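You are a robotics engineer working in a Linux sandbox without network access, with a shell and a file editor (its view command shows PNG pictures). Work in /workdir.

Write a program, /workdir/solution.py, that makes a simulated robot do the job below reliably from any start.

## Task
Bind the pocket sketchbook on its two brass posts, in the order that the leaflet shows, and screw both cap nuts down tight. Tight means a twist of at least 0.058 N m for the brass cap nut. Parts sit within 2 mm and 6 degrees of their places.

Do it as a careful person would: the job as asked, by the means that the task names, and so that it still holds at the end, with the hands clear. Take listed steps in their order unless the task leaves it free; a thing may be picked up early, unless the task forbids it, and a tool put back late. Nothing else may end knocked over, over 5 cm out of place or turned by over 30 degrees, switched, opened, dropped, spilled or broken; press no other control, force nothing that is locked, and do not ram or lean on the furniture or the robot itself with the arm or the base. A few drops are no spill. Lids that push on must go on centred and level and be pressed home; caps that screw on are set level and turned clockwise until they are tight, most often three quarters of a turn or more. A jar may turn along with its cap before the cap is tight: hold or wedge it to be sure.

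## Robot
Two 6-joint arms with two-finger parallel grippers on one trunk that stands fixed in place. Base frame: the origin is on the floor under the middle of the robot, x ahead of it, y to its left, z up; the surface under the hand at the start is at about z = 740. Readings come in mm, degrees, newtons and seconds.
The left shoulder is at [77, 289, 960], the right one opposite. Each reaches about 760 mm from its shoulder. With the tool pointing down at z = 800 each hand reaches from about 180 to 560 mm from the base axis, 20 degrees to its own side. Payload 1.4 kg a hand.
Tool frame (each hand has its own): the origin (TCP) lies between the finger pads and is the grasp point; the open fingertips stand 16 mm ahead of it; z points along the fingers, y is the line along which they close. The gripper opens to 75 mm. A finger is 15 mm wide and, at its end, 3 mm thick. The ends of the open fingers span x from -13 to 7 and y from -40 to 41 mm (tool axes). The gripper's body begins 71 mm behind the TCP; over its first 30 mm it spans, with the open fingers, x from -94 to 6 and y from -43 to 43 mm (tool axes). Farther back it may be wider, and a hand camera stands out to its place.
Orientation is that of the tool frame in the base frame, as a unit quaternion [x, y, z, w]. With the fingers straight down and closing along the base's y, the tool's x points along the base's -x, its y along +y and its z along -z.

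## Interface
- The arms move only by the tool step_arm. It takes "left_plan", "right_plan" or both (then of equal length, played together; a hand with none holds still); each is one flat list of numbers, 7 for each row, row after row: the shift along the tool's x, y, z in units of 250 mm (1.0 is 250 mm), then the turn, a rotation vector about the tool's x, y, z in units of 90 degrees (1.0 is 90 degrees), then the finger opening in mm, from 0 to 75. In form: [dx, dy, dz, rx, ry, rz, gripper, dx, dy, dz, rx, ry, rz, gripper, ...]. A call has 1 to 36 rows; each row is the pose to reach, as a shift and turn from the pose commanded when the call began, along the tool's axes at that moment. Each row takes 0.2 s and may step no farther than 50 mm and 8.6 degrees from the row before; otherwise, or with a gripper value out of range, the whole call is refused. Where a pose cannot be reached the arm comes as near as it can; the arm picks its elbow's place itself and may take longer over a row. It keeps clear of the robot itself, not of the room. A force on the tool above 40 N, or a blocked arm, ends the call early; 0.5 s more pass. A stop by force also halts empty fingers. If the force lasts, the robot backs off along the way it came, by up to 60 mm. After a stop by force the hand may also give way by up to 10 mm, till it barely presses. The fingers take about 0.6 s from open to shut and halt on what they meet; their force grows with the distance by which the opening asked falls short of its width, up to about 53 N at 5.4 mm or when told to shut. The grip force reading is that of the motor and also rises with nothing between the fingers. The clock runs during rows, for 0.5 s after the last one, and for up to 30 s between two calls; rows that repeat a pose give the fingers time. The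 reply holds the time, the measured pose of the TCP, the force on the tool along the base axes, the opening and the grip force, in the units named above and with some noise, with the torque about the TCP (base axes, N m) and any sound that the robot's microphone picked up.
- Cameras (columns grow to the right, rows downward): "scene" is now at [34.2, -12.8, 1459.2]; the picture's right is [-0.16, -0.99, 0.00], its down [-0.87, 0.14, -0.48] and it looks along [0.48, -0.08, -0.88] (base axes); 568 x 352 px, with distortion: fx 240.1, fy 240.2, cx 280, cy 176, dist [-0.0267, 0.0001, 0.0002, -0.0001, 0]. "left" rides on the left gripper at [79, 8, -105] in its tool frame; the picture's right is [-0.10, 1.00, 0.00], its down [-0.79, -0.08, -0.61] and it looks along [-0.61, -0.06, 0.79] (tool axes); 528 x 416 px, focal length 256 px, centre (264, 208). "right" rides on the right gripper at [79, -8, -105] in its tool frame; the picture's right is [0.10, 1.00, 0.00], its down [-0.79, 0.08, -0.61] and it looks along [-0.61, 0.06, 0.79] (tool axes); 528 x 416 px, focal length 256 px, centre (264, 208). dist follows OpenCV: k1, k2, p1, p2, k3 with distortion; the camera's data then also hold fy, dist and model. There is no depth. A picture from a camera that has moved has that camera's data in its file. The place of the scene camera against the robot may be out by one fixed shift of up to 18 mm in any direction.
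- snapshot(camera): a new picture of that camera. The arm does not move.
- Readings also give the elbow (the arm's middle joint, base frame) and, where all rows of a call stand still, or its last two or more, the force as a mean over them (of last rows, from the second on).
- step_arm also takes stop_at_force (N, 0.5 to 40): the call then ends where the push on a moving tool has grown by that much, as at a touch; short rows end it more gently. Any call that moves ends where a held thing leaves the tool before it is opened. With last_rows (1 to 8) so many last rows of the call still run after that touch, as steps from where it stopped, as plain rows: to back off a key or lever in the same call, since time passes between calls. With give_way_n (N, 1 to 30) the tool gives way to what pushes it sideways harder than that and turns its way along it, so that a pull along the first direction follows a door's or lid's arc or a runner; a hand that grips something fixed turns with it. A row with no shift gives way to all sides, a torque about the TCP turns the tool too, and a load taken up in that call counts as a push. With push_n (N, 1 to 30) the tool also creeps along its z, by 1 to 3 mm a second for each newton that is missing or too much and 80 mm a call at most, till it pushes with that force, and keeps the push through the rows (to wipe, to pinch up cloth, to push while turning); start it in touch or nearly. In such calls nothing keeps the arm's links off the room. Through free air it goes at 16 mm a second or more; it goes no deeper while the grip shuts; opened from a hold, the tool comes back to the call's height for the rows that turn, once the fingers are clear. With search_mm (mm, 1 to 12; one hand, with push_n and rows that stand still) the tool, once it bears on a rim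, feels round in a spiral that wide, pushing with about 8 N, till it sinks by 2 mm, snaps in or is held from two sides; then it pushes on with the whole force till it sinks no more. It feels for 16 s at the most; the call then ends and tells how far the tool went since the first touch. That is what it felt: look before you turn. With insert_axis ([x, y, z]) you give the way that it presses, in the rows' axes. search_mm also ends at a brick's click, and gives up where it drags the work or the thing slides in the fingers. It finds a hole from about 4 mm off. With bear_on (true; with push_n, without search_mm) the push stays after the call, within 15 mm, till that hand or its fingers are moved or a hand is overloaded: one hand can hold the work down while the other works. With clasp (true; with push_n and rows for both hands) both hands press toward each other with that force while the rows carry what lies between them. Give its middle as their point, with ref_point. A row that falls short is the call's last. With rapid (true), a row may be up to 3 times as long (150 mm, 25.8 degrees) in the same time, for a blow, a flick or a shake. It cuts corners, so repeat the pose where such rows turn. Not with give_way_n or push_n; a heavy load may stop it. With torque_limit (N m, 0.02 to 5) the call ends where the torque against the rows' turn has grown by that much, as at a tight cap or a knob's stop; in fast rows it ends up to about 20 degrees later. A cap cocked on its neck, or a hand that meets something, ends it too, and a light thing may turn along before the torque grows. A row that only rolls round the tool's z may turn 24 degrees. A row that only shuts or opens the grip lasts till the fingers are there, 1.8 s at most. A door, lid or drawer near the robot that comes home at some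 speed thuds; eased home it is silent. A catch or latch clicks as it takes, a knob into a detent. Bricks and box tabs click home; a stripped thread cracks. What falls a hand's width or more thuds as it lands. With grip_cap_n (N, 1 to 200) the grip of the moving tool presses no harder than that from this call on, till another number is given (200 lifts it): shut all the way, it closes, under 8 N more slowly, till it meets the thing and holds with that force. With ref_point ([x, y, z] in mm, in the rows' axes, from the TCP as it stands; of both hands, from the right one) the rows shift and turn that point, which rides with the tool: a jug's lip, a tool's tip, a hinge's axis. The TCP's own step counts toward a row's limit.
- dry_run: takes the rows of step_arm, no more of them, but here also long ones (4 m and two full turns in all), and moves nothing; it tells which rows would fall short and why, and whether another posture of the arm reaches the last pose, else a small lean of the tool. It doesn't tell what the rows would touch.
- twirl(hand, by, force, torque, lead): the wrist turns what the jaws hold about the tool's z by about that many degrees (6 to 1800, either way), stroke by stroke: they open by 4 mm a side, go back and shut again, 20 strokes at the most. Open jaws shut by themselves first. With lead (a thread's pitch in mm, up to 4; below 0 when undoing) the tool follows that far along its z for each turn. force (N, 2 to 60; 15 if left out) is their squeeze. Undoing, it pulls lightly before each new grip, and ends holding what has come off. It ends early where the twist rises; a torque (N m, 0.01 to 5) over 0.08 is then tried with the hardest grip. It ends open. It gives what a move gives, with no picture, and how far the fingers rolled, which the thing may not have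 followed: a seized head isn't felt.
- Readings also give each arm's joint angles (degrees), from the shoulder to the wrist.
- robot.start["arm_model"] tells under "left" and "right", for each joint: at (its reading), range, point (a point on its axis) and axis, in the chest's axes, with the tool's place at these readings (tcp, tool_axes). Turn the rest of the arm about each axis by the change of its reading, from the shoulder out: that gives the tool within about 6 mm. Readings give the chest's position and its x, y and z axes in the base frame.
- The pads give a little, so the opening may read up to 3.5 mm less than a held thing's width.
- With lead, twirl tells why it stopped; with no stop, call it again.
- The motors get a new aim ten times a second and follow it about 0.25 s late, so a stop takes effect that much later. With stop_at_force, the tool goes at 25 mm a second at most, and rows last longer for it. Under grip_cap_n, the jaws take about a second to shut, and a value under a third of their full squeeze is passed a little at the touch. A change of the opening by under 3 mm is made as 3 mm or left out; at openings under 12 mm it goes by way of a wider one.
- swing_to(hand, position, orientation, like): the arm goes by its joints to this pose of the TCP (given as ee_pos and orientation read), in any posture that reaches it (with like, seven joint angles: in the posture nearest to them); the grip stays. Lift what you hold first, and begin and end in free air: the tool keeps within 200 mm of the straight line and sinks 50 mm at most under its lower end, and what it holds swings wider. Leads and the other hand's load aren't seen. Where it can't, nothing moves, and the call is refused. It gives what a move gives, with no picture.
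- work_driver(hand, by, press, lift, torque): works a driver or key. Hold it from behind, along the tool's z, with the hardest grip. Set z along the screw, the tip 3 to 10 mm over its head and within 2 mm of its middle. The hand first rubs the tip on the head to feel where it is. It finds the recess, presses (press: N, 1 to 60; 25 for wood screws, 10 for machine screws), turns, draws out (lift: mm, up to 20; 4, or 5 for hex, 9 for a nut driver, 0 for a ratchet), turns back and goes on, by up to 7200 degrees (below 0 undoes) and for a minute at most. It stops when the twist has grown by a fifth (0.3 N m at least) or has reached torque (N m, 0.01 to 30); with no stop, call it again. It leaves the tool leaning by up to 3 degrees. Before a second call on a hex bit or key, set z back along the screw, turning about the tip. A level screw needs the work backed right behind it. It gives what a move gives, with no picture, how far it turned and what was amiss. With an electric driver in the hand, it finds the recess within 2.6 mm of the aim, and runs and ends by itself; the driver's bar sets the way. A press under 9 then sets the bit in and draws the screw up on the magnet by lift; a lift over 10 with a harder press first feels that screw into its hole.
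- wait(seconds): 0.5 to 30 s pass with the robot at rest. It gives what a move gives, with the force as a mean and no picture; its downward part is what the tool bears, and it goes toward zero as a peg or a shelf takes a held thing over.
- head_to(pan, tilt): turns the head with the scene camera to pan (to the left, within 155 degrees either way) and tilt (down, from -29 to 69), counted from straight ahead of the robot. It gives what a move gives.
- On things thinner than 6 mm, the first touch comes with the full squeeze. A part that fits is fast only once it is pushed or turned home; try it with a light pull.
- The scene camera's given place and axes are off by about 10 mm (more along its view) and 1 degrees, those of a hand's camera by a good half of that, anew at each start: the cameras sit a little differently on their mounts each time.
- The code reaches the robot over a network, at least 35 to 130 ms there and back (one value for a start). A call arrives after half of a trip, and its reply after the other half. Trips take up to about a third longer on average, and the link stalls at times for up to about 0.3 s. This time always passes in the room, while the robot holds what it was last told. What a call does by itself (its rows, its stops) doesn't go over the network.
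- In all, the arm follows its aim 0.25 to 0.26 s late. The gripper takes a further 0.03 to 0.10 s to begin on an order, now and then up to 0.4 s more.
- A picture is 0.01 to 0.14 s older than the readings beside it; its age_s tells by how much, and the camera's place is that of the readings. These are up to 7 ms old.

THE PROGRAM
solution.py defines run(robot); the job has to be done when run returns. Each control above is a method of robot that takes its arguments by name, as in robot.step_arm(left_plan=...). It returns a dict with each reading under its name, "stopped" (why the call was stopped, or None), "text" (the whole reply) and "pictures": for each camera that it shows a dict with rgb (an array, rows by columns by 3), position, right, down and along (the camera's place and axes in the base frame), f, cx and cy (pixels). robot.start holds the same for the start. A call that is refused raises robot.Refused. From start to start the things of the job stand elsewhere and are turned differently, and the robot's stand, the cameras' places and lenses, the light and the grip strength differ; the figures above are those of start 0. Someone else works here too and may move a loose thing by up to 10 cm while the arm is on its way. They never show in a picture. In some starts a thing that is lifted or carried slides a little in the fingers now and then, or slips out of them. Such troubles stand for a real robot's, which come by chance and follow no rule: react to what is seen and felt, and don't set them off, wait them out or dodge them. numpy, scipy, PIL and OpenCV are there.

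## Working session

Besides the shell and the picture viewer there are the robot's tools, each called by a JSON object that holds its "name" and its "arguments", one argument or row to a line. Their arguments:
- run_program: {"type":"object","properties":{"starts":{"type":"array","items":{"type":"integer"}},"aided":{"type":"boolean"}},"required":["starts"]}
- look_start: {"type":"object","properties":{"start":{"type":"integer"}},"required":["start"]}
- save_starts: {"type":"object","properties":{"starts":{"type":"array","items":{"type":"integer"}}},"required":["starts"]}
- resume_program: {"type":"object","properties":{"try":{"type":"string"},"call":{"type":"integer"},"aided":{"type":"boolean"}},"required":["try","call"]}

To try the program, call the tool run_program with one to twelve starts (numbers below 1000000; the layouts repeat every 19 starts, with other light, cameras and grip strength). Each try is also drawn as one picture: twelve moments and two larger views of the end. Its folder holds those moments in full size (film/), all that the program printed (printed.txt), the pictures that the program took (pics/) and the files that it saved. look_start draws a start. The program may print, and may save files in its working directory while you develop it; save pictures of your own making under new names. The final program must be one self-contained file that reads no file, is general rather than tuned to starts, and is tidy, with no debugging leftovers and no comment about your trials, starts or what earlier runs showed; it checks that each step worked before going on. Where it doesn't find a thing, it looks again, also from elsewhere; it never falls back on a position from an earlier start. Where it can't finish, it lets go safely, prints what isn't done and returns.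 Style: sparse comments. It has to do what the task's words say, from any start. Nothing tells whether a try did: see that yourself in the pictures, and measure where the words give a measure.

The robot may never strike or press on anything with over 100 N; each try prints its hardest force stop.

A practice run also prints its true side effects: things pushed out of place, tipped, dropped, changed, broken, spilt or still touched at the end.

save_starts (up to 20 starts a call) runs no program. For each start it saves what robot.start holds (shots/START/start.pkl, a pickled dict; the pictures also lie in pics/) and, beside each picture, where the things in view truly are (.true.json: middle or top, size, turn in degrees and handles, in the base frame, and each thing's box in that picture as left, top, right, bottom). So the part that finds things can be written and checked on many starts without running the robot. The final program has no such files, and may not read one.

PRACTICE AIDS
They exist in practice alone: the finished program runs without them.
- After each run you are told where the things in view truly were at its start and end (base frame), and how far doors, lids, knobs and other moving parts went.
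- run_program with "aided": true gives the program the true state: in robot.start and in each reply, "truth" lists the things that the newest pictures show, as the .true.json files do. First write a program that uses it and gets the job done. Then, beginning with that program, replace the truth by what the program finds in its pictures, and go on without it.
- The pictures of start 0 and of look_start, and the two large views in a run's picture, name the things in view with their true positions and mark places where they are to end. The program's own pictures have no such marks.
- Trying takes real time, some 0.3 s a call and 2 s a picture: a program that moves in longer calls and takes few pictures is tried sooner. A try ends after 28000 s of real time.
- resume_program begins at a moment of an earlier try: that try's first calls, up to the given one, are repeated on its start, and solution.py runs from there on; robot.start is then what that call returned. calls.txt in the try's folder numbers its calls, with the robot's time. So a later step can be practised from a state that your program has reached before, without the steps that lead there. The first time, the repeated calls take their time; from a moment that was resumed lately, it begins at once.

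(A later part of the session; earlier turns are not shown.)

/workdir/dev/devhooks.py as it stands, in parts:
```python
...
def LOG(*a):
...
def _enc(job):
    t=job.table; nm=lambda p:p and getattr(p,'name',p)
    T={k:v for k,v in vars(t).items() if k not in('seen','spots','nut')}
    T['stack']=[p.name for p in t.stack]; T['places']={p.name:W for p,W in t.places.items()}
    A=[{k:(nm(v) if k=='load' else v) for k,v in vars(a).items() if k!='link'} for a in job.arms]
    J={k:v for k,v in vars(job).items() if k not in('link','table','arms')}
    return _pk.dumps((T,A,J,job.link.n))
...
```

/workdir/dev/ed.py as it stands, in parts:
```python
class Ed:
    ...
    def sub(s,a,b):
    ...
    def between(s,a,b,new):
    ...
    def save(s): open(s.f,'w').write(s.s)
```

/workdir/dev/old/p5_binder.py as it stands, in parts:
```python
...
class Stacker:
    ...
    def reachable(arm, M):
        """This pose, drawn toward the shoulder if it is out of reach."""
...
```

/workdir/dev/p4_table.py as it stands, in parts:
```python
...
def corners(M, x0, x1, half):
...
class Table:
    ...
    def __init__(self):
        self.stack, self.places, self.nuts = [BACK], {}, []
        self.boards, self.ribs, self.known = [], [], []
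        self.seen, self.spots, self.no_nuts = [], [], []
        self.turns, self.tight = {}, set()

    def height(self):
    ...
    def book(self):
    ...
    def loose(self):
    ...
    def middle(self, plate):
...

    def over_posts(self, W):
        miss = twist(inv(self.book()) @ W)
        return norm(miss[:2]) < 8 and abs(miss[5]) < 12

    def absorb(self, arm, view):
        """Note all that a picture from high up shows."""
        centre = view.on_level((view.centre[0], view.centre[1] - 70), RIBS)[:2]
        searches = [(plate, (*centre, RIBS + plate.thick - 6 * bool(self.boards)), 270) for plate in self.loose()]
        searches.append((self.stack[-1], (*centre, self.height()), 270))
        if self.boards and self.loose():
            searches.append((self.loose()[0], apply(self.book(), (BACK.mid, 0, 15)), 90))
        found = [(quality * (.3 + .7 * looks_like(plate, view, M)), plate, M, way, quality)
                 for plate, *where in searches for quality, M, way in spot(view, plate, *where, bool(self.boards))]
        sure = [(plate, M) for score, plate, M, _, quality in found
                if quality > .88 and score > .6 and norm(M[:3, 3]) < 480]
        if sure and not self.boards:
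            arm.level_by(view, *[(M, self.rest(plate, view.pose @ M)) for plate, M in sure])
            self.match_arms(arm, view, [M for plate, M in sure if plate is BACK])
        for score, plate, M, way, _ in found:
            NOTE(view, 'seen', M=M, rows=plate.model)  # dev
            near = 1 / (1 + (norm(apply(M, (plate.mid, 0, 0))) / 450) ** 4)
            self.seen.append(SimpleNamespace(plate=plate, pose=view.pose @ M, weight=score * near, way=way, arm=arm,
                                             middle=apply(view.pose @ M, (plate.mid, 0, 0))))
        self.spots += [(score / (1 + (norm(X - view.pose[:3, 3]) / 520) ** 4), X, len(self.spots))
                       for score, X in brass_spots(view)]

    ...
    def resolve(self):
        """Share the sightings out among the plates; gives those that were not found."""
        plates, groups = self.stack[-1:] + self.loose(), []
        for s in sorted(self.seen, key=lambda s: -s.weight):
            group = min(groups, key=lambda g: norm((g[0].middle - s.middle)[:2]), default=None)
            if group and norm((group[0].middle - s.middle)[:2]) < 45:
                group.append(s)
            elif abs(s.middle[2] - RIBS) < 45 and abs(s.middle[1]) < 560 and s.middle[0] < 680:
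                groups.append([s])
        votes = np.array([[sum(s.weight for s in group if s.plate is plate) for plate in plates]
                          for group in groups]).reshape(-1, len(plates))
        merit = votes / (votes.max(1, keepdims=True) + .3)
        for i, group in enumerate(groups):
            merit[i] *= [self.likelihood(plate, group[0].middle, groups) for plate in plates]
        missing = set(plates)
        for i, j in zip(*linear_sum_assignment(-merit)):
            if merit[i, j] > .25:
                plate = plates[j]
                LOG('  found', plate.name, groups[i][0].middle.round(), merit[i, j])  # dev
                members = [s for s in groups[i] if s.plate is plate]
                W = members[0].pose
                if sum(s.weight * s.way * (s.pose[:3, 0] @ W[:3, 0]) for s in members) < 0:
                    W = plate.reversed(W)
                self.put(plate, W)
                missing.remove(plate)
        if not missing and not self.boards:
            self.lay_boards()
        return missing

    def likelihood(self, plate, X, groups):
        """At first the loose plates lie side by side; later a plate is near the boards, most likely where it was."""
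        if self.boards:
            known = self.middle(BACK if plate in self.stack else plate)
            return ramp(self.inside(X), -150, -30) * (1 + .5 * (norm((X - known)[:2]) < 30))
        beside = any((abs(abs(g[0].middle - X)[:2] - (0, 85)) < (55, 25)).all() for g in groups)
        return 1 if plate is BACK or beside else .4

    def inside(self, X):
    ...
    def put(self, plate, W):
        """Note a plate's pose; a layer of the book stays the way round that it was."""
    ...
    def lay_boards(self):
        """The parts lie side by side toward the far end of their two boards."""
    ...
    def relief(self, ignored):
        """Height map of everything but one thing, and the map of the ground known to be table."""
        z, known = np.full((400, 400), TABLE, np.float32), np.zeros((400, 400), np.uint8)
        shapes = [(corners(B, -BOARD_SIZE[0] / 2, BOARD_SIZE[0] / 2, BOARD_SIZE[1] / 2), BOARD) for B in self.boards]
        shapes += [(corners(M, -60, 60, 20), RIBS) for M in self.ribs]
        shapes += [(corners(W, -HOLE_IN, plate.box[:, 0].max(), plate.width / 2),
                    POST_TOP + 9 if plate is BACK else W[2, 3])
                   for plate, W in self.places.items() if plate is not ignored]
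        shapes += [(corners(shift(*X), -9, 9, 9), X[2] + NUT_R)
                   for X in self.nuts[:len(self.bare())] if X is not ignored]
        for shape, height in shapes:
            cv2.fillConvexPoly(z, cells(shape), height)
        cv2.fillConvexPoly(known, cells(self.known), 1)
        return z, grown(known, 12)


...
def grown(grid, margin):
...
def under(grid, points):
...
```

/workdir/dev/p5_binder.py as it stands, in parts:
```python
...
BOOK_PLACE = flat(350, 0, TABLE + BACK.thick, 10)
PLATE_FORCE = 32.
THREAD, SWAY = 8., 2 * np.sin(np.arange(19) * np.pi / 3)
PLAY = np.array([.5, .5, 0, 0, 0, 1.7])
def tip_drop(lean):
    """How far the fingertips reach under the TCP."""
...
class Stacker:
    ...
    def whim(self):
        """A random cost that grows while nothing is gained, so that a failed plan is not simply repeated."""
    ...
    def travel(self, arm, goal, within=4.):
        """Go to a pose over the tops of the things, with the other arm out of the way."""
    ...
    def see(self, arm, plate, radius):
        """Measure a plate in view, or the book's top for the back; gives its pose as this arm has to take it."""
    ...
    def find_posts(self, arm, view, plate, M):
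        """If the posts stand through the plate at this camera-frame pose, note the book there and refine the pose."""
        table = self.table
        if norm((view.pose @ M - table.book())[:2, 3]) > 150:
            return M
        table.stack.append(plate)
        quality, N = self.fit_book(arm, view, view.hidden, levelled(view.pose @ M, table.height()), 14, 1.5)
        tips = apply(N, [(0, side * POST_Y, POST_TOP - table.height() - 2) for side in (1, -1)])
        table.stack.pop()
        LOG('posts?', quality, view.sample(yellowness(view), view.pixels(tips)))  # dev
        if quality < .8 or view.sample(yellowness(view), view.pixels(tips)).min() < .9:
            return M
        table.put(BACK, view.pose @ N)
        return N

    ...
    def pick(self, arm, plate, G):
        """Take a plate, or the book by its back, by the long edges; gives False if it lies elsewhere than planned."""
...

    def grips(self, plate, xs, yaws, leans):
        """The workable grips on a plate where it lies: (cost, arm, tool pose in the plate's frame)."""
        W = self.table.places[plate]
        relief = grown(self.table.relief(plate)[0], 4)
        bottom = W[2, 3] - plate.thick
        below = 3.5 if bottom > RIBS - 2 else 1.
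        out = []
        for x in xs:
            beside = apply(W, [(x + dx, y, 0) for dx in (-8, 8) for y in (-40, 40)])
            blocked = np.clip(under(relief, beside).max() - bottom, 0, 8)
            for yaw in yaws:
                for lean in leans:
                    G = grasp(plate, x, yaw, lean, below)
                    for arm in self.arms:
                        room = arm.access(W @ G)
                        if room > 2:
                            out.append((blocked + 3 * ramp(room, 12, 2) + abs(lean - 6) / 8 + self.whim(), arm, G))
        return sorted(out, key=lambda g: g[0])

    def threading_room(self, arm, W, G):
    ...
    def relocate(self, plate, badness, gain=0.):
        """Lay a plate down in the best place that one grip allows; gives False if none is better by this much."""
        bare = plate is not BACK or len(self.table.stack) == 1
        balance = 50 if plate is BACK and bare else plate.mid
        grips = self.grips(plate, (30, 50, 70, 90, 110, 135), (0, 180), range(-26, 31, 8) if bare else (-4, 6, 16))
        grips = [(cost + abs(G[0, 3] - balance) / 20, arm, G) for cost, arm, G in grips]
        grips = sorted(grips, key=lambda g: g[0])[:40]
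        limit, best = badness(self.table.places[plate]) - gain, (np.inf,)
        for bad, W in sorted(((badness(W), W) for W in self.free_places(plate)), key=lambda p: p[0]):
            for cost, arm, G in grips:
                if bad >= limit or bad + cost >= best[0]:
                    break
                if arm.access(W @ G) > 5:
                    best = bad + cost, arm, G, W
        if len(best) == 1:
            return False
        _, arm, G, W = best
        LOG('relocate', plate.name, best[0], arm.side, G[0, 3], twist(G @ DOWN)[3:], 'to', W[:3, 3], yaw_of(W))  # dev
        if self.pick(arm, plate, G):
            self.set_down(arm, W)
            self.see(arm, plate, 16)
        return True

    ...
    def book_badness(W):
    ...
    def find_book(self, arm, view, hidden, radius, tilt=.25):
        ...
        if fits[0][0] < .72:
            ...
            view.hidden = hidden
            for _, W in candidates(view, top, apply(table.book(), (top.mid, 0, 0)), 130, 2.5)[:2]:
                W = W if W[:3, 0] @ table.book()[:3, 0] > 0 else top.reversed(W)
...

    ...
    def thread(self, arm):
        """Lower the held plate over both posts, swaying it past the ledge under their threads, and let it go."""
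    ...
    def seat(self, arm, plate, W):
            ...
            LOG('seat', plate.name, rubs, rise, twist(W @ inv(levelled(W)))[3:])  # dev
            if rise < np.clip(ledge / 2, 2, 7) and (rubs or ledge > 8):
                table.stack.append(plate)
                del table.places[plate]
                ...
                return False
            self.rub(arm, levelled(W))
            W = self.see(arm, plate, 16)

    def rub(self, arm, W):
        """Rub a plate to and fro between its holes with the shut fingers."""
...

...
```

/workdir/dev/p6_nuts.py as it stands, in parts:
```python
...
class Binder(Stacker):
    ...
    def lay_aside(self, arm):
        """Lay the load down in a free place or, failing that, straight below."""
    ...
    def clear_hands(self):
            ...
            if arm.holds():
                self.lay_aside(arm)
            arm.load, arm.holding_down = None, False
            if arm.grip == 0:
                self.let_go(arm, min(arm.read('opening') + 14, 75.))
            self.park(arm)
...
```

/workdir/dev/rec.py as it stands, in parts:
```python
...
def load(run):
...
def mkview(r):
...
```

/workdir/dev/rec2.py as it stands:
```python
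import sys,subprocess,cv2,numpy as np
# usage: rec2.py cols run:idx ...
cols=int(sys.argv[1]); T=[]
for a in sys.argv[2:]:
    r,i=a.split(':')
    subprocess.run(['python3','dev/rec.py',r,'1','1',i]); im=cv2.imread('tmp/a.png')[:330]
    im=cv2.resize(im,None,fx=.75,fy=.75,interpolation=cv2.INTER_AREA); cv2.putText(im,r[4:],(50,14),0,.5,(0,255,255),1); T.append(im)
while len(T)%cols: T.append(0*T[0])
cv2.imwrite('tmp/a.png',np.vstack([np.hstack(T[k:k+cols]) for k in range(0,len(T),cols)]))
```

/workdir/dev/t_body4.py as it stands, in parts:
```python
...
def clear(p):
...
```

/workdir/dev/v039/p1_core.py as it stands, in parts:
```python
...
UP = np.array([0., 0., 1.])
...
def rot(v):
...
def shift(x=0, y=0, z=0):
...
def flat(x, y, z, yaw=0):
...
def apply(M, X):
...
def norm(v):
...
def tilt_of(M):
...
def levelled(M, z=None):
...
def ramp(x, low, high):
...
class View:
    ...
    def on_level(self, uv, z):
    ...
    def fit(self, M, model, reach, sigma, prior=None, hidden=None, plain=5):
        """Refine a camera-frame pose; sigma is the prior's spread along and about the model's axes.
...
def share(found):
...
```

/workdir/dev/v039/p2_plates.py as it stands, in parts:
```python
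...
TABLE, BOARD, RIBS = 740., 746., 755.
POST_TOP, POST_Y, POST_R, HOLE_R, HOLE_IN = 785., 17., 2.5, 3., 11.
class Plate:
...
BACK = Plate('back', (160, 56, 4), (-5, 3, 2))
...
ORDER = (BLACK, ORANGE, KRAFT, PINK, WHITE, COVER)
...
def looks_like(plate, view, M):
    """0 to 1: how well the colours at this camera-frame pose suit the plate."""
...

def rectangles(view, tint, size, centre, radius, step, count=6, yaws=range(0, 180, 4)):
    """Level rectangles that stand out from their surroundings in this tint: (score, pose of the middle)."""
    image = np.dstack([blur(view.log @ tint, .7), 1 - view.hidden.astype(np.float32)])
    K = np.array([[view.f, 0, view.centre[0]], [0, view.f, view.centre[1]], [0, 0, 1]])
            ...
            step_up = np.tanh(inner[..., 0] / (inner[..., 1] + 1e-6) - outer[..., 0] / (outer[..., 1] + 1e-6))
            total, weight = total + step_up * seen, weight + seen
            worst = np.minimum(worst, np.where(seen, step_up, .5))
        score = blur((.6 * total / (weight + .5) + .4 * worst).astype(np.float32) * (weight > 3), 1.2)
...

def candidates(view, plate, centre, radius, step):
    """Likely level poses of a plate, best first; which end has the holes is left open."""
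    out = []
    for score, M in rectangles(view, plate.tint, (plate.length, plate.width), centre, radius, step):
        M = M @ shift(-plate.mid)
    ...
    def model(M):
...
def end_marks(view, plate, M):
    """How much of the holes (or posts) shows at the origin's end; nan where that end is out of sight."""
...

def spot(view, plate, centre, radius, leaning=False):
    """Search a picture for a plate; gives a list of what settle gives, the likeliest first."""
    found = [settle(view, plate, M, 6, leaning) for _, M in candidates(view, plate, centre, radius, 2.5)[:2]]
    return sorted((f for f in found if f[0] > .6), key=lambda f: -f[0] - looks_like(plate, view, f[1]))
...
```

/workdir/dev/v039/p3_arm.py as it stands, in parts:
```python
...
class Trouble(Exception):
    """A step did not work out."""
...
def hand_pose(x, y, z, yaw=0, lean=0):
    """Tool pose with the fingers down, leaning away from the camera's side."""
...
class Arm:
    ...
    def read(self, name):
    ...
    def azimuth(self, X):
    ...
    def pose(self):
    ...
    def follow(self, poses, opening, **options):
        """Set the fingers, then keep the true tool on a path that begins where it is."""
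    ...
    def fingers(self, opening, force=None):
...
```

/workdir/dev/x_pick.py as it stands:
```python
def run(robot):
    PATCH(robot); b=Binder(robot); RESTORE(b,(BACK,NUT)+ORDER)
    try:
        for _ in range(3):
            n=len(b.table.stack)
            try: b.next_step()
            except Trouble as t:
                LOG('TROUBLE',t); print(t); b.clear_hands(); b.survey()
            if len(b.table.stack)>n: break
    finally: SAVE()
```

```bash
cd /workdir; cat dev/fake.py | head -30; cat > dev/t_holes.py <<'E'
from fake import *
import json,multiprocessing as mp
import p2_plates as P
PL=(BACK,)+ORDER
def truth(n): return {t['name']:t for t in json.load(open(f'/workdir/shots/{n%19}/pics/000_scene.true.json'))['things']}
def job(a):
    run,n,idx,first=a; R=load(f'{run}_start{n}'); tr=truth(n); out=[]
    for i in idx:
        v=mkview(R[i])
        for tag,k in R[i]['notes']:
            if tag!='seen': continue
            M=k['M']; X=apply(v.pose@M,(68,0,0))
            for p in PL:
                if p.model.shape==k['rows'].shape and np.allclose(p.model,k['rows']) and looks_like(p,v,M)>.3:
                    t=tr.get('sketchbook back' if p is BACK else p.name)
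                    if first and not t: continue
                    near=min(norm(X[:2]-np.array(t['centre'][:2])) for nm,t in tr.items() if 'board' not in nm and 'nut' not in nm)
                    real=norm(X[:2]-np.array(t['centre'][:2]))<40
                    if not real and near<40: continue
                    q=share(v.fit(M,p.outline,3,(1,1,1,1,1,1))[1])
                    out.append((p.name[:5],real,end_marks(v,p,M),q,norm(apply(M,(68,0,0))),X.round(),n,i))
    return out
if __name__=='__main__':
    J=[('040',n,range(1,10),True) for n in (76,77,78,80,82,83,84,86,89,92,93,94)]+[('039',n,range(1,10),True) for n in (41,43,46,47,48,49,50,51,52,53,57,63)]
    O=sum(mp.Pool(8).map(job,J),[])
    for nm in sorted({o[0] for o in O}):
        for real in (True,False):
            for lo,hi in ((0,330),(330,900)):
                s=np.array([o[2:4] for o in O if o[0]==nm and o[1]==real and lo<=o[4]<hi],float).reshape(-1,2)
                if len(s): print(nm,real,lo,len(s),'nan',np.isnan(s[:,0]).sum(),'holes',np.nanpercentile(s[:,0],[3,10,50,90,100]).round(2),'q',np.percentile(s[:,1],[10,50,90]).round(2))
E
cd dev; time python3 t_holes.py 2>&1 | grep -v Warn | tail -32
```

```text
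from rec import *
class Fake:
    def __init__(s,n=2): s.start=pickle.load(open(f'/workdir/shots/{n}/start.pkl','rb'))
def arms(n=2):
    l=Link(Fake(n)); return Arm(l,'left'),Arm(l,'right')
  return _nanquantile_unchecked(
back True 0 16 nan 1 holes [0.05 0.12 0.95 0.99 1.  ] q [0.72 0.97 0.99]
back True 330 192 nan 45 holes [0.04 0.16 0.94 0.99 1.  ] q [0.7  0.98 1.  ]
back False 0 1 nan 1 holes [nan nan nan nan nan] q [0.72 0.72 0.72]
back False 330 17 nan 11 holes [0.02 0.05 0.67 0.89 0.91] q [0.69 0.76 0.89]
black True 0 6 nan 5 holes [1. 1. 1. 1. 1.] q [0.88 0.99 1.  ]
black True 330 31 nan 1 holes [0.76 0.8  0.98 1.   1.  ] q [0.98 0.99 1.  ]
black False 0 15 nan 0 holes [0.03 0.07 0.27 0.55 0.6 ] q [0.72 0.76 0.84]
black False 330 38 nan 13 holes [0.15 0.25 0.47 0.69 1.  ] q [0.65 0.73 0.91]
kraft True 0 9 nan 1 holes [0.84 0.94 1.   1.   1.  ] q [0.96 1.   1.  ]
kraft True 330 47 nan 1 holes [0.27 0.53 1.   1.   1.  ] q [0.86 0.97 1.  ]
kraft False 0 6 nan 0 holes [0.08 0.1  0.31 0.53 0.6 ] q [0.71 0.75 0.82]
kraft False 330 20 nan 8 holes [0.26 0.37 0.48 0.72 0.73] q [0.65 0.75 0.85]
orang True 0 11 nan 2 holes [0.02 0.08 0.87 1.   1.  ] q [0.65 0.99 1.  ]
orang True 330 103 nan 11 holes [0.   0.14 0.97 1.   1.  ] q [0.78 0.97 1.  ]
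orang False 0 3 nan 2 holes [0.07 0.07 0.07 0.07 0.07] q [0.63 0.65 0.75]
orang False 330 6 nan 0 holes [0.02 0.08 0.38 0.48 0.5 ] q [0.61 0.69 0.78]
paint True 0 5 nan 0 holes [1. 1. 1. 1. 1.] q [0.95 0.96 0.97]
paint True 330 98 nan 5 holes [0.33 0.41 0.97 1.   1.  ] q [0.76 0.95 0.97]
paint False 330 15 nan 7 holes [0.   0.   0.33 0.52 0.63] q [0.64 0.7  0.9 ]
pink  True 0 11 nan 7 holes [0.   0.   0.37 0.92 1.  ] q [0.65 0.8  1.  ]
pink  True 330 110 nan 6 holes [0.  0.  0.9 1.  1. ] q [0.72 0.98 1.  ]
pink  False 0 2 nan 1 holes [0. 0. 0. 0. 0.] q [0.67 0.7  0.73]
pink  False 330 6 nan 3 holes [0.61 0.63 0.77 0.93 0.97] q [0.7  0.76 1.  ]
white True 0 11 nan 3 holes [0.79 0.86 1.   1.   1.  ] q [0.87 0.99 1.  ]
white True 330 106 nan 26 holes [0.59 0.8  0.97 1.   1.  ] q [0.97 1.   1.  ]
white False 0 3 nan 1 holes [0.   0.02 0.08 0.14 0.15] q [0.55 0.76 0.78]
white False 330 39 nan 14 holes [0.06 0.16 0.47 0.97 1.  ] q [0.62 0.71 1.  ]
real	0m6.233s
user	0m9.544s
sys	0m1.949s
```

```bash
cd /workdir
mkdir -p dev/v042; cp dev/p*.py dev/v042/; python3 dev/rec2.py 3 042_start1:119 042_start1:120 042_start1:121 042_start1:122 042_start1:128 042_start1:129
```

```text
(no output)
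```

View /workdir/tmp/a.png

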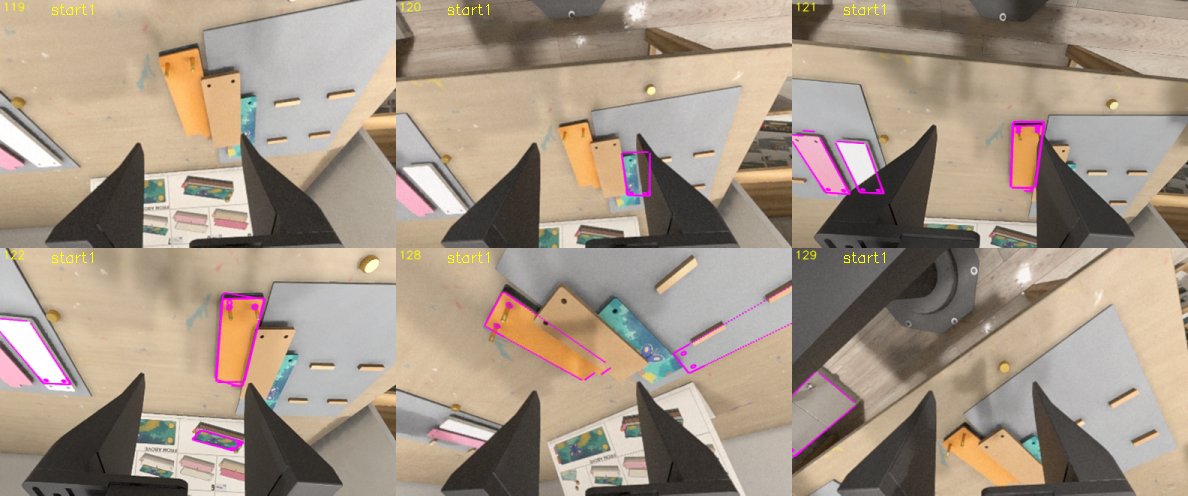

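```bash
cd /workdir/dev; python3 - <<'E'
from ed import Ed
e=Ed('p2_plates.py')
e.sub('''def rectangles(view, tint, size, centre, radius, step, count=6, yaws=range(0, 180, 4)):
    """Level rectangles that stand out from their surroundings in this tint: (score, pose of the middle)."""
''','''def rectangles(view, tint, size, centre, radius, crowded, step=2.5, count=6):
    """Level rectangles with more of this tint than their surroundings (in a crowd, more or less):
    (score, pose of the middle)."""
''')
e.sub("    for yaw in yaws:\n        grid","    for yaw in range(0, 180, 4):\n        grid")
e.sub('''            total, weight = total + step_up * seen, weight + seen
''','''            step_up = abs(step_up) if crowded else step_up
            total, weight = total + step_up * seen, weight + seen
''')
e.sub("def candidates(view, plate, centre, radius, step):","def candidates(view, plate, centre, radius, crowded=False):")
e.sub("(plate.length, plate.width), centre, radius, step):","(plate.length, plate.width), centre, radius, crowded):")
e.sub('''def spot(view, plate, centre, radius, leaning=False):''','''def spot(view, plate, centre, radius, leaning, crowded=False):''')
e.sub("candidates(view, plate, centre, radius, 2.5)[:2]]","candidates(view, plate, centre, radius, crowded)[:2]]")
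e.save()
e=Ed('p5_binder.py')
e.sub("(top.mid, 0, 0)), 130, 2.5)[:2]","(top.mid, 0, 0)), 130)[:2]")
e.save()
E
cat > t_crowd.py <<'E'
from fake import *
PL={p.name.split()[0]:p for p in (BACK,)+ORDER}
run,name=sys.argv[1:3]; R=load(run); p=PL[name]
for i in map(int,sys.argv[3:]):
    v=mkview(R[i]); c=v.on_level((v.centre[0],v.centre[1]-70),RIBS)[:2]
    for cr in (False,True):
        print(i,cr,[(round(s,2),*apply(M,(p.mid,0,0))[:2].round()) for s,M in candidates(v,p,(*c,RIBS+p.thick-6),270,cr)[:3]],'->',[(round(q,2),round(end_marks(v,p,M),2),*apply(v.pose@M,(p.mid,0,0)).round()) for q,M,w in spot(v,p,(*c,RIBS+p.thick-6),270,True,cr)])
E
python3 t_crowd.py 042_start1 kraft 118 119 120 121 122 127 128 129 130 131 | sed 's/np.float[0-9]*//g; s/[()]//g; s/\.0,/,/g' | cut -c1-200
```

```text
118 False [0.44, 470, 61, 0.34, 498, 73, 0.3, 431, 63.0] -> []
118 True [0.47, 454, 84, 0.44, 470, 61, 0.27, 521, 114.0] -> [0.9, 1, 448, 88, 767.0]
119 False [0.47, 473, 66, 0.42, 507, 79, 0.32, 421, 31.0] -> []
119 True [0.57, 459, 86, 0.54, 401, 61, 0.33, 421, 31.0] -> [0.98, 0.67, 451, 84, 768.0]
120 False [0.47, 474, 62, 0.36, 419, 27, 0.29, 431, 51.0] -> []
120 True [0.59, 455, 82, 0.51, 404, 57, 0.47, 474, 62.0] -> [0.98, 0.87, 449, 82, 768.0]
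121 False [0.3, 416, 32, 0.22, 428, 61, 0.22, 381, 59.0] -> [0.7, 0.3, 411, 31, 755.0]
121 True [0.3, 416, 32, 0.22, 427, 58, 0.22, 381, 59.0] -> [0.7, 0.3, 411, 31, 755.0]
122 False [0.36, 421, 28, 0.28, 463, 60, 0.25, 718, 63.0] -> [0.87, 0.87, 418, 28, 756.0]
122 True [0.58, 409, 57, 0.57, 448, 87, 0.36, 421, 28.0] -> [1, 1, 449, 82, 768.0]
127 False [0.32, 503, 70, 0.32, 479, 56, 0.31, 559, 80.0] -> []
127 True [0.51, 409, 60, 0.5, 450, 80, 0.28, 342, 32.0] -> [0.98, 0.83, 449, 87, 768.0]
128 False [0.52, 476, 58, 0.4, 507, 71, 0.26, 706, 26.0] -> []
128 True [0.54, 406, 56, 0.52, 476, 58, 0.5, 459, 83.0] -> []
129 False [0.53, 409, 54, 0.29, 408, 20, 0.27, 363, 26.0] -> []
129 True [0.53, 406, 55, 0.43, 432, 65, 0.29, 418, 107.0] -> []
130 False [0.16, 266, -288, 0.16, 322, -229, 0.14, 310, 40.0] -> []
130 True [0.17, 408, -61, 0.17, 263, -287, 0.16, 319, -229.0] -> []
131 False [0.41, 714, 71, 0.34, 420, 26, 0.29, 416, 54.0] -> []
131 True [0.54, 443, 98, 0.53, 406, 57, 0.41, 714, 71.0] -> [0.65, 0.37, 447, 92, 751.0]
```

```bash
cd /workdir/dev; cat ../runs/039*/log.txt ../runs/040*/log.txt | grep " seat " | sed -E 's/.*seat ([a-z]+).* ([0-9]) (-?[0-9.]+) \[.*/\1 \3/' | sort -k2 -g | head -4 | tr '\n' ';'; python3 - <<'E'
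from ed import Ed
e=Ed('p4_table.py')
e.sub("        self.seen, self.spots, self.no_nuts = [], [], []\n","        self.seen, self.spots, self.no_nuts, self.unseen = [], [], [], set()\n")
e.sub('''    def over_posts(self, W):
''','''    def outline(self, plate):
        return corners(self.places[plate], -HOLE_IN, plate.box[:, 0].max(), plate.width / 2).astype(np.float32)

    def lies_on_another(self, plate):
        """Whether a plate overlaps another by much, or may hide one that was not found."""
        return plate is not BACK and any(
            other in self.unseen or cv2.intersectConvexConvex(self.outline(plate), self.outline(other))[0] > 2500
            for other in self.places if other is not plate)

    def over_posts(self, W):
''')
e.between('''        searches = [(plate, (*centre, RIBS''','''        sure = [''','''        wanted = self.loose()[:1] if self.boards else []
        searches = [(plate, (*centre, RIBS + plate.thick - 6 * bool(self.boards)), 270) for plate in self.loose()]
        searches += [(plate, apply(self.book(), (BACK.mid, 0, 15)), 90) for plate in wanted]
        searches.append((self.stack[-1], (*centre, self.height()), 270))
        found = [(quality * (.3 + .7 * looks_like(plate, view, M)), plate, M, way, quality)
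                 for plate, *where in searches
                 for quality, M, way in spot(view, plate, *where, bool(self.boards), plate in wanted)]
''')
e.sub('''            near = 1 / (1 + (norm(apply(M, (plate.mid, 0, 0))) / 450) ** 4)
            self.seen.append(SimpleNamespace(plate=plate, pose=view.pose @ M, weight=score * near, way=way, arm=arm,
''','''            weight = score / (1 + (norm(apply(M, (plate.mid, 0, 0))) / 450) ** 4)
            if self.boards and plate in self.loose():
                weight *= .2 + .8 * ramp(np.nan_to_num(end_marks(view, plate, M), nan=.6), .5, .85)
            self.seen.append(SimpleNamespace(plate=plate, pose=view.pose @ M, weight=weight, way=way, arm=arm,
''')
e.sub('''            self.lay_boards()
        return missing
''','''            self.lay_boards()
        self.unseen = missing - set(self.stack)
        return missing
''')
e.sub('''            known = self.middle(BACK if plate in self.stack else plate)
            return ramp(self.inside(X), -150, -30) * (1 + .5 * (norm((X - known)[:2]) < 30))
''','''            moved = norm((X - self.middle(BACK if plate in self.stack else plate))[:2])
            near = ramp(moved, 190, 130) if plate in self.stack else ramp(self.inside(X), -150, -30)
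            return near * (1.5 if moved < 30 else 1)
''')
e.between('''        shapes += [(corners(W, -HOLE_IN, plate.box''','''        shapes += [(corners(shift(*X)''','''        shapes += [(self.outline(plate), self.height() + 12 * (not self.loose()) if plate is BACK else W[2, 3])
                   for plate, W in self.places.items() if plate is not ignored]
        shapes += [(corners(self.book(), -8, 8, POST_Y + 8), POST_TOP + 9)] * (ignored is not BACK)
''')
e.sub("        for shape, height in shapes:\n","        for shape, height in sorted(shapes, key=lambda item: item[1]):\n")
e.save()

e=Ed('p5_binder.py')
e.sub('''PLATE_FORCE = 32.
''','''PLATE_FORCE, GRIP_PLACES = 32., (30, 50, 70, 90, 110, 135)
''')
e.between('''    def grips(self, plate, xs, yaws, leans):''','''            for yaw in yaws:''','''    def blockage(self, plate, xs):
        """How far the things beside a plate stand above its lower edges, at these places along it."""
        relief = grown(self.table.relief(plate)[0], 4)
        beside, edge = (apply(self.table.places[plate], [[(x + dx, side * y, -plate.thick) for dx in (-8, 8)
                                                          for side in (-1, 1)] for x in xs]) for y in (40, 27))
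        return np.clip((under(relief, beside) - edge[..., 2]).max(1), 0, 8)

    def grips(self, plate, xs, yaws, leans):
        """The workable grips on a plate where it lies: (cost, arm, tool pose in the plate's frame)."""
        W = self.table.places[plate]
        below = 3.5 if W[2, 3] - plate.thick > RIBS - 2 else 1.
        if self.table.lies_on_another(plate):
            below = (3 - plate.thick) / 2
        out = []
        for x, blocked in zip(xs, self.blockage(plate, xs)):
''')
e.sub("self.grips(plate, (30, 50, 70, 90, 110, 135), (0, 180)","self.grips(plate, GRIP_PLACES, (0, 180)")
e.sub('''                table.stack.append(plate)
                del table.places[plate]
''','''                table.stack.append(plate)
                table.unseen.clear()
                del table.places[plate]
''')
e.sub('''            if rise < np.clip(ledge / 2, 2, 7) and (rubs or ledge > 8):
''','''            if rise < -5.5:
                raise Trouble(f'the top of the book is not the {plate.name}')
            if rise < np.clip(ledge / 2, 2, 7) and (rubs or ledge > 8):
''')
e.sub("            self.rub(arm, levelled(W))\n","            self.rub(arm, levelled(W) @ shift(10), np.c_[1.5 * SWAY, 0 * SWAY, np.linspace(2, -5, len(SWAY))])\n")
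e.between('''    def rub(self, arm, W):''',None,'''    def rub(self, arm, W, moves):
        """Set the shut fingers on the origin of a level frame, take them through these shifts, and come back."""
        lookout = arm.pose()
        lean = max((4, 12, 19, 26), key=lambda a: min(arm.room(W @ hand_pose(0, 0, 16, 0, a)), 15) - a / 10)
        touch = hand_pose(0, 0, tip_drop(lean), 0, lean)
        arm.fingers(0.)
        self.travel(arm, W @ shift(z=6) @ touch, 3)
        arm.follow([W @ shift(*move) @ touch for move in moves], 0.)
        LOG('rub', lean, (arm.pose() - W @ shift(*moves[-1]) @ touch)[:3, 3], arm.read('wrist_force'))  # dev
        self.travel(arm, lookout)
        arm.fingers(75.)

    def slide(self, plate):
        """Drag a plate that cannot be gripped toward even, open ground."""
        table = self.table
        X = table.middle(plate)
        arm = min(self.arms, key=lambda arm: norm(X - arm.base))
        arm.grip = 75.
        self.travel(arm, arm.reachable(hand_pose(*X, arm.azimuth(X), 12) @ shift(z=-75)))
        W = self.see(arm, plate, 24)
        touch = flat(*apply(W, (plate.mid, 0, 0)), arm.azimuth(X))
        relief, known = table.relief(plate)
        underside = apply(W, plate.face - plate.thick * UP)
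        around = apply(W, plate.face * (1, 2.3, 1))

        def badness(move):
            d = touch[:3, :3] @ move
            wall = max(np.max(under(relief, underside + t * d) - underside[:, 2]) for t in (.3, .6, 1))
            ground = under(relief, around + d)
            room = arm.room(shift(*d) @ touch @ hand_pose(0, 0, 16, 0, 19))
            return (np.mean(ground - ground.min()) + np.clip(wall - 2, 0, 6) + norm(d) / 40 + self.whim() / 2
                    + 20 * np.mean(under(known, underside + d) == 0) + 10 * ramp(room, 6, 0))

        move = min((r * rot((0, 0, a))[:, 0] for a in range(0, 360, 20) for r in (25, 45, 70)), key=badness)
        end = apply(touch, move)
        sink = np.clip(touch[2, 3] - plate.thick - under(relief, end), 0, 10)
        LOG('slide', plate.name, arm.side, touch[:3, 3], tilt_of(W), 'by', touch[:3, :3] @ move, sink, badness(move))  # dev
        press = np.linspace(2 * UP, -7 * UP, 5)
        self.rub(arm, touch, np.vstack([press, press[-1] + np.linspace(0, move - sink * UP, int(norm(move) / 4))]))
        table.places[plate] = shift(*end - touch[:3, 3] - sink * UP) @ W
        self.see(arm, plate, 24)

    def stack_next(self):
        """One step toward the next layer."""
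        plate = self.table.loose()[0]
        if self.book_badness(self.table.places[BACK]) > 6 and self.relocate(BACK, self.book_badness, 3):
            return
        W, blocked = self.table.places[plate], self.blockage(plate, GRIP_PLACES)
        grips = [g for g in self.grips(plate, (30,), (0,), (12, 19, 26)) if self.threading_room(g[1], W, g[2]) > 4]
        hemmed_in = blocked.min() > 5 or tilt_of(W) > 28
        LOG('next', plate.name, blocked, tilt_of(W), len(grips), self.table.lies_on_another(plate))  # dev
        if hemmed_in != (self.whim() > 2):
            self.slide(plate)
        elif grips and blocked[0] < blocked.min() + 5:
            _, arm, G = grips[0]
            if self.pick(arm, plate, G):
                self.thread(arm)
        elif not self.relocate(plate, self.turning_badness, -3):
            self.slide(plate)
''')
e.save()
e=Ed('p6_nuts.py')
e.sub('''                self.lay_aside(arm)
            arm.load, arm''','''                self.lay_aside(arm)
            elif arm.load is BACK:
                self.table.put(BACK, arm.pose() @ arm.eye @ arm.held)
            arm.load, arm''')
e.save()
E
cd ..; grep -n "CKPT" runs/042_start5/log.txt | sed -n 8,10p; sed -n '/DROP black/,$p' runs/042_start4/log.txt | grep CKPT | head -1;  sed -n '/DROP pink/,$p' runs/042_start5/log.txt | grep CKPT | head -1; sed -i 's/for _ in range(3):/for _ in range(6):/' dev/x_pick.py; sed -i "s/if k not in('seen','spots','nut')/if k not in('seen','spots','nut','unseen')/" dev/devhooks.py; sed -i "s/if k not in('link','table','arms')/if k not in('link','table','arms','_rng')/" dev/devhooks.py
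```

```text
black -2.74;pink -1.27;white -1.09;painted -0.91;91:p46 c125 CKPT 125 t 294.2 05:37:48
109:p57 c160 CKPT 160 t 373.0 05:40:03
125:p67 c194 CKPT 194 t 452.0 05:42:17
p36 c111 CKPT 111 t 278.7 05:37:40
p108 c321 CKPT 321 t 699.6 05:47:27
```

```bash
cd /workdir && ls dev && wc -l dev/p*.py && cat dev/build.py && cat dev/x_pick.py && cat dev/x_drop.py
```

```text
base0.py
build.py
cal0.py
col.py
devhooks.py
ed.py
expA.py
fake.py
finger.py
kin.py
lg.sh
mont.py
old
p1_core.py
p2_plates.py
p3_arm.py
p4_table.py
p5_binder.py
p6_nuts.py
rec.py
rec2.py
t_axis.py
t_body.py
t_body2.py
t_body3.py
t_body4.py
t_body5.py
t_book.py
t_coarse.py
t_crowd.py
t_far.py
t_far2.py
t_holes.py
t_j.py
t_move.py
t_nut.py
t_nutpics.py
t_plan.py
t_post.py
t_pull.py
t_reach.py
t_spot.py
t_table.py
t_touch.py
t_turns.py
v035
v039
v042
x_body.py
x_body2.py
x_drop.py
x_fric.py
x_nut1.py
x_nut2.py
x_nut3.py
x_nut4.py
x_nut5.py
x_nut6.py
x_nut7.py
x_nut8.py
x_nutpics.py
x_pick.py
x_reach.py
x_retight.py
x_stack.py
x_survey.py
x_thread.py
   238 dev/p1_core.py
   295 dev/p2_plates.py
   294 dev/p3_arm.py
   237 dev/p4_table.py
   500 dev/p5_binder.py
   438 dev/p6_nuts.py
  2002 total
import sys,re,glob
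final='final' in sys.argv
extra=[a for a in sys.argv[1:] if a.endswith('.py')]
out=[]
for f in sorted(glob.glob('/workdir/dev/p[0-9]_*.py'))+extra:
    L=[l for l in open(f).read().split('\n') if not re.match(r'from p\d_\w+ import',l) and not (final and l.rstrip().endswith('# dev'))]
    out.append('\n'.join(L).strip('\n'))
s='\n\n\n'.join(out)+'\n'
if not final: s=open('/workdir/dev/devhooks.py').read()+s.replace("        reply = getattr(self.robot, name)(**args)\n","        self.n = getattr(self,'n',0)+1\n        reply = getattr(self.robot, name)(**args)\n")
for a in sys.argv[1:]:
    if '@' in a:
        import pickle,base64
        r,c=a.split('@'); s=s.replace('_STATE=None','_STATE=%r'%base64.b64encode(pickle.load(open(f'/workdir/runs/{r}/ckpt.pkl','rb'))[int(c)]))
if 'quick' in sys.argv: s=s.replace('_b.QUICK=False','_b.QUICK=True')
if 'stack' in sys.argv: s=s.replace('_b.QUICK=False','_b.QUICK="stack"')
if 'miss' in sys.argv: s=s.replace('_b.QUICK=False','_b.QUICK="miss"')
compile(s,'solution.py','exec')
open('/workdir/solution.py','w').write(s); print(len(s.split('\n')),'lines')
def run(robot):
    PATCH(robot); b=Binder(robot); RESTORE(b,(BACK,NUT)+ORDER)
    try:
        for _ in range(6):
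            n=len(b.table.stack)
            try: b.next_step()
            except Trouble as t:
                LOG('TROUBLE',t); print(t); b.clear_hands(); b.survey()
            if len(b.table.stack)>n: break
    finally: SAVE()
_travel = Stacker.travel
_dropped = set()
def _drop_travel(self, arm, goal, within=4.):
    if not hasattr(self, '_rng'):
        self._rng = np.random.default_rng(int(abs(self.link.robot.start['left_ee_pos'][0]) * 10) + SEED)
    if arm.load is not None and arm.holds() and arm.load.name not in _dropped and norm((goal - arm.pose())[:2, 3]) > 60 and (arm.load is NUT) == NUTS:
        _dropped.add(arm.load.name)
        if norm((goal - self.other(arm).pose())[:2, 3]) < 330: self.park(self.other(arm))
        self.rise(arm)
        g = arm.reachable(shift(z=max(CARRY - goal[2, 3], 0)) @ goal)
        t = self._rng.uniform(.1, 1)
        q = (1 - t) * arm.joints(arm.reading()) + t * arm.needed(g)
        M = arm.forward(q); M[2, 3] = max(M[2, 3], CARRY)
        arm.go(arm.corrected(M), within=10)
        LOG('DROP', arm.load.name, t, (arm.pose() @ arm.eye @ arm.held)[:3, 3])
        arm.fingers(arm.load.width + 4); arm.fingers(0.)
        raise Trouble('DROPPED ' + arm.load.name)
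    _travel(self, arm, goal, within)
Stacker.travel = _drop_travel
SEED, NUTS = 0, False
```

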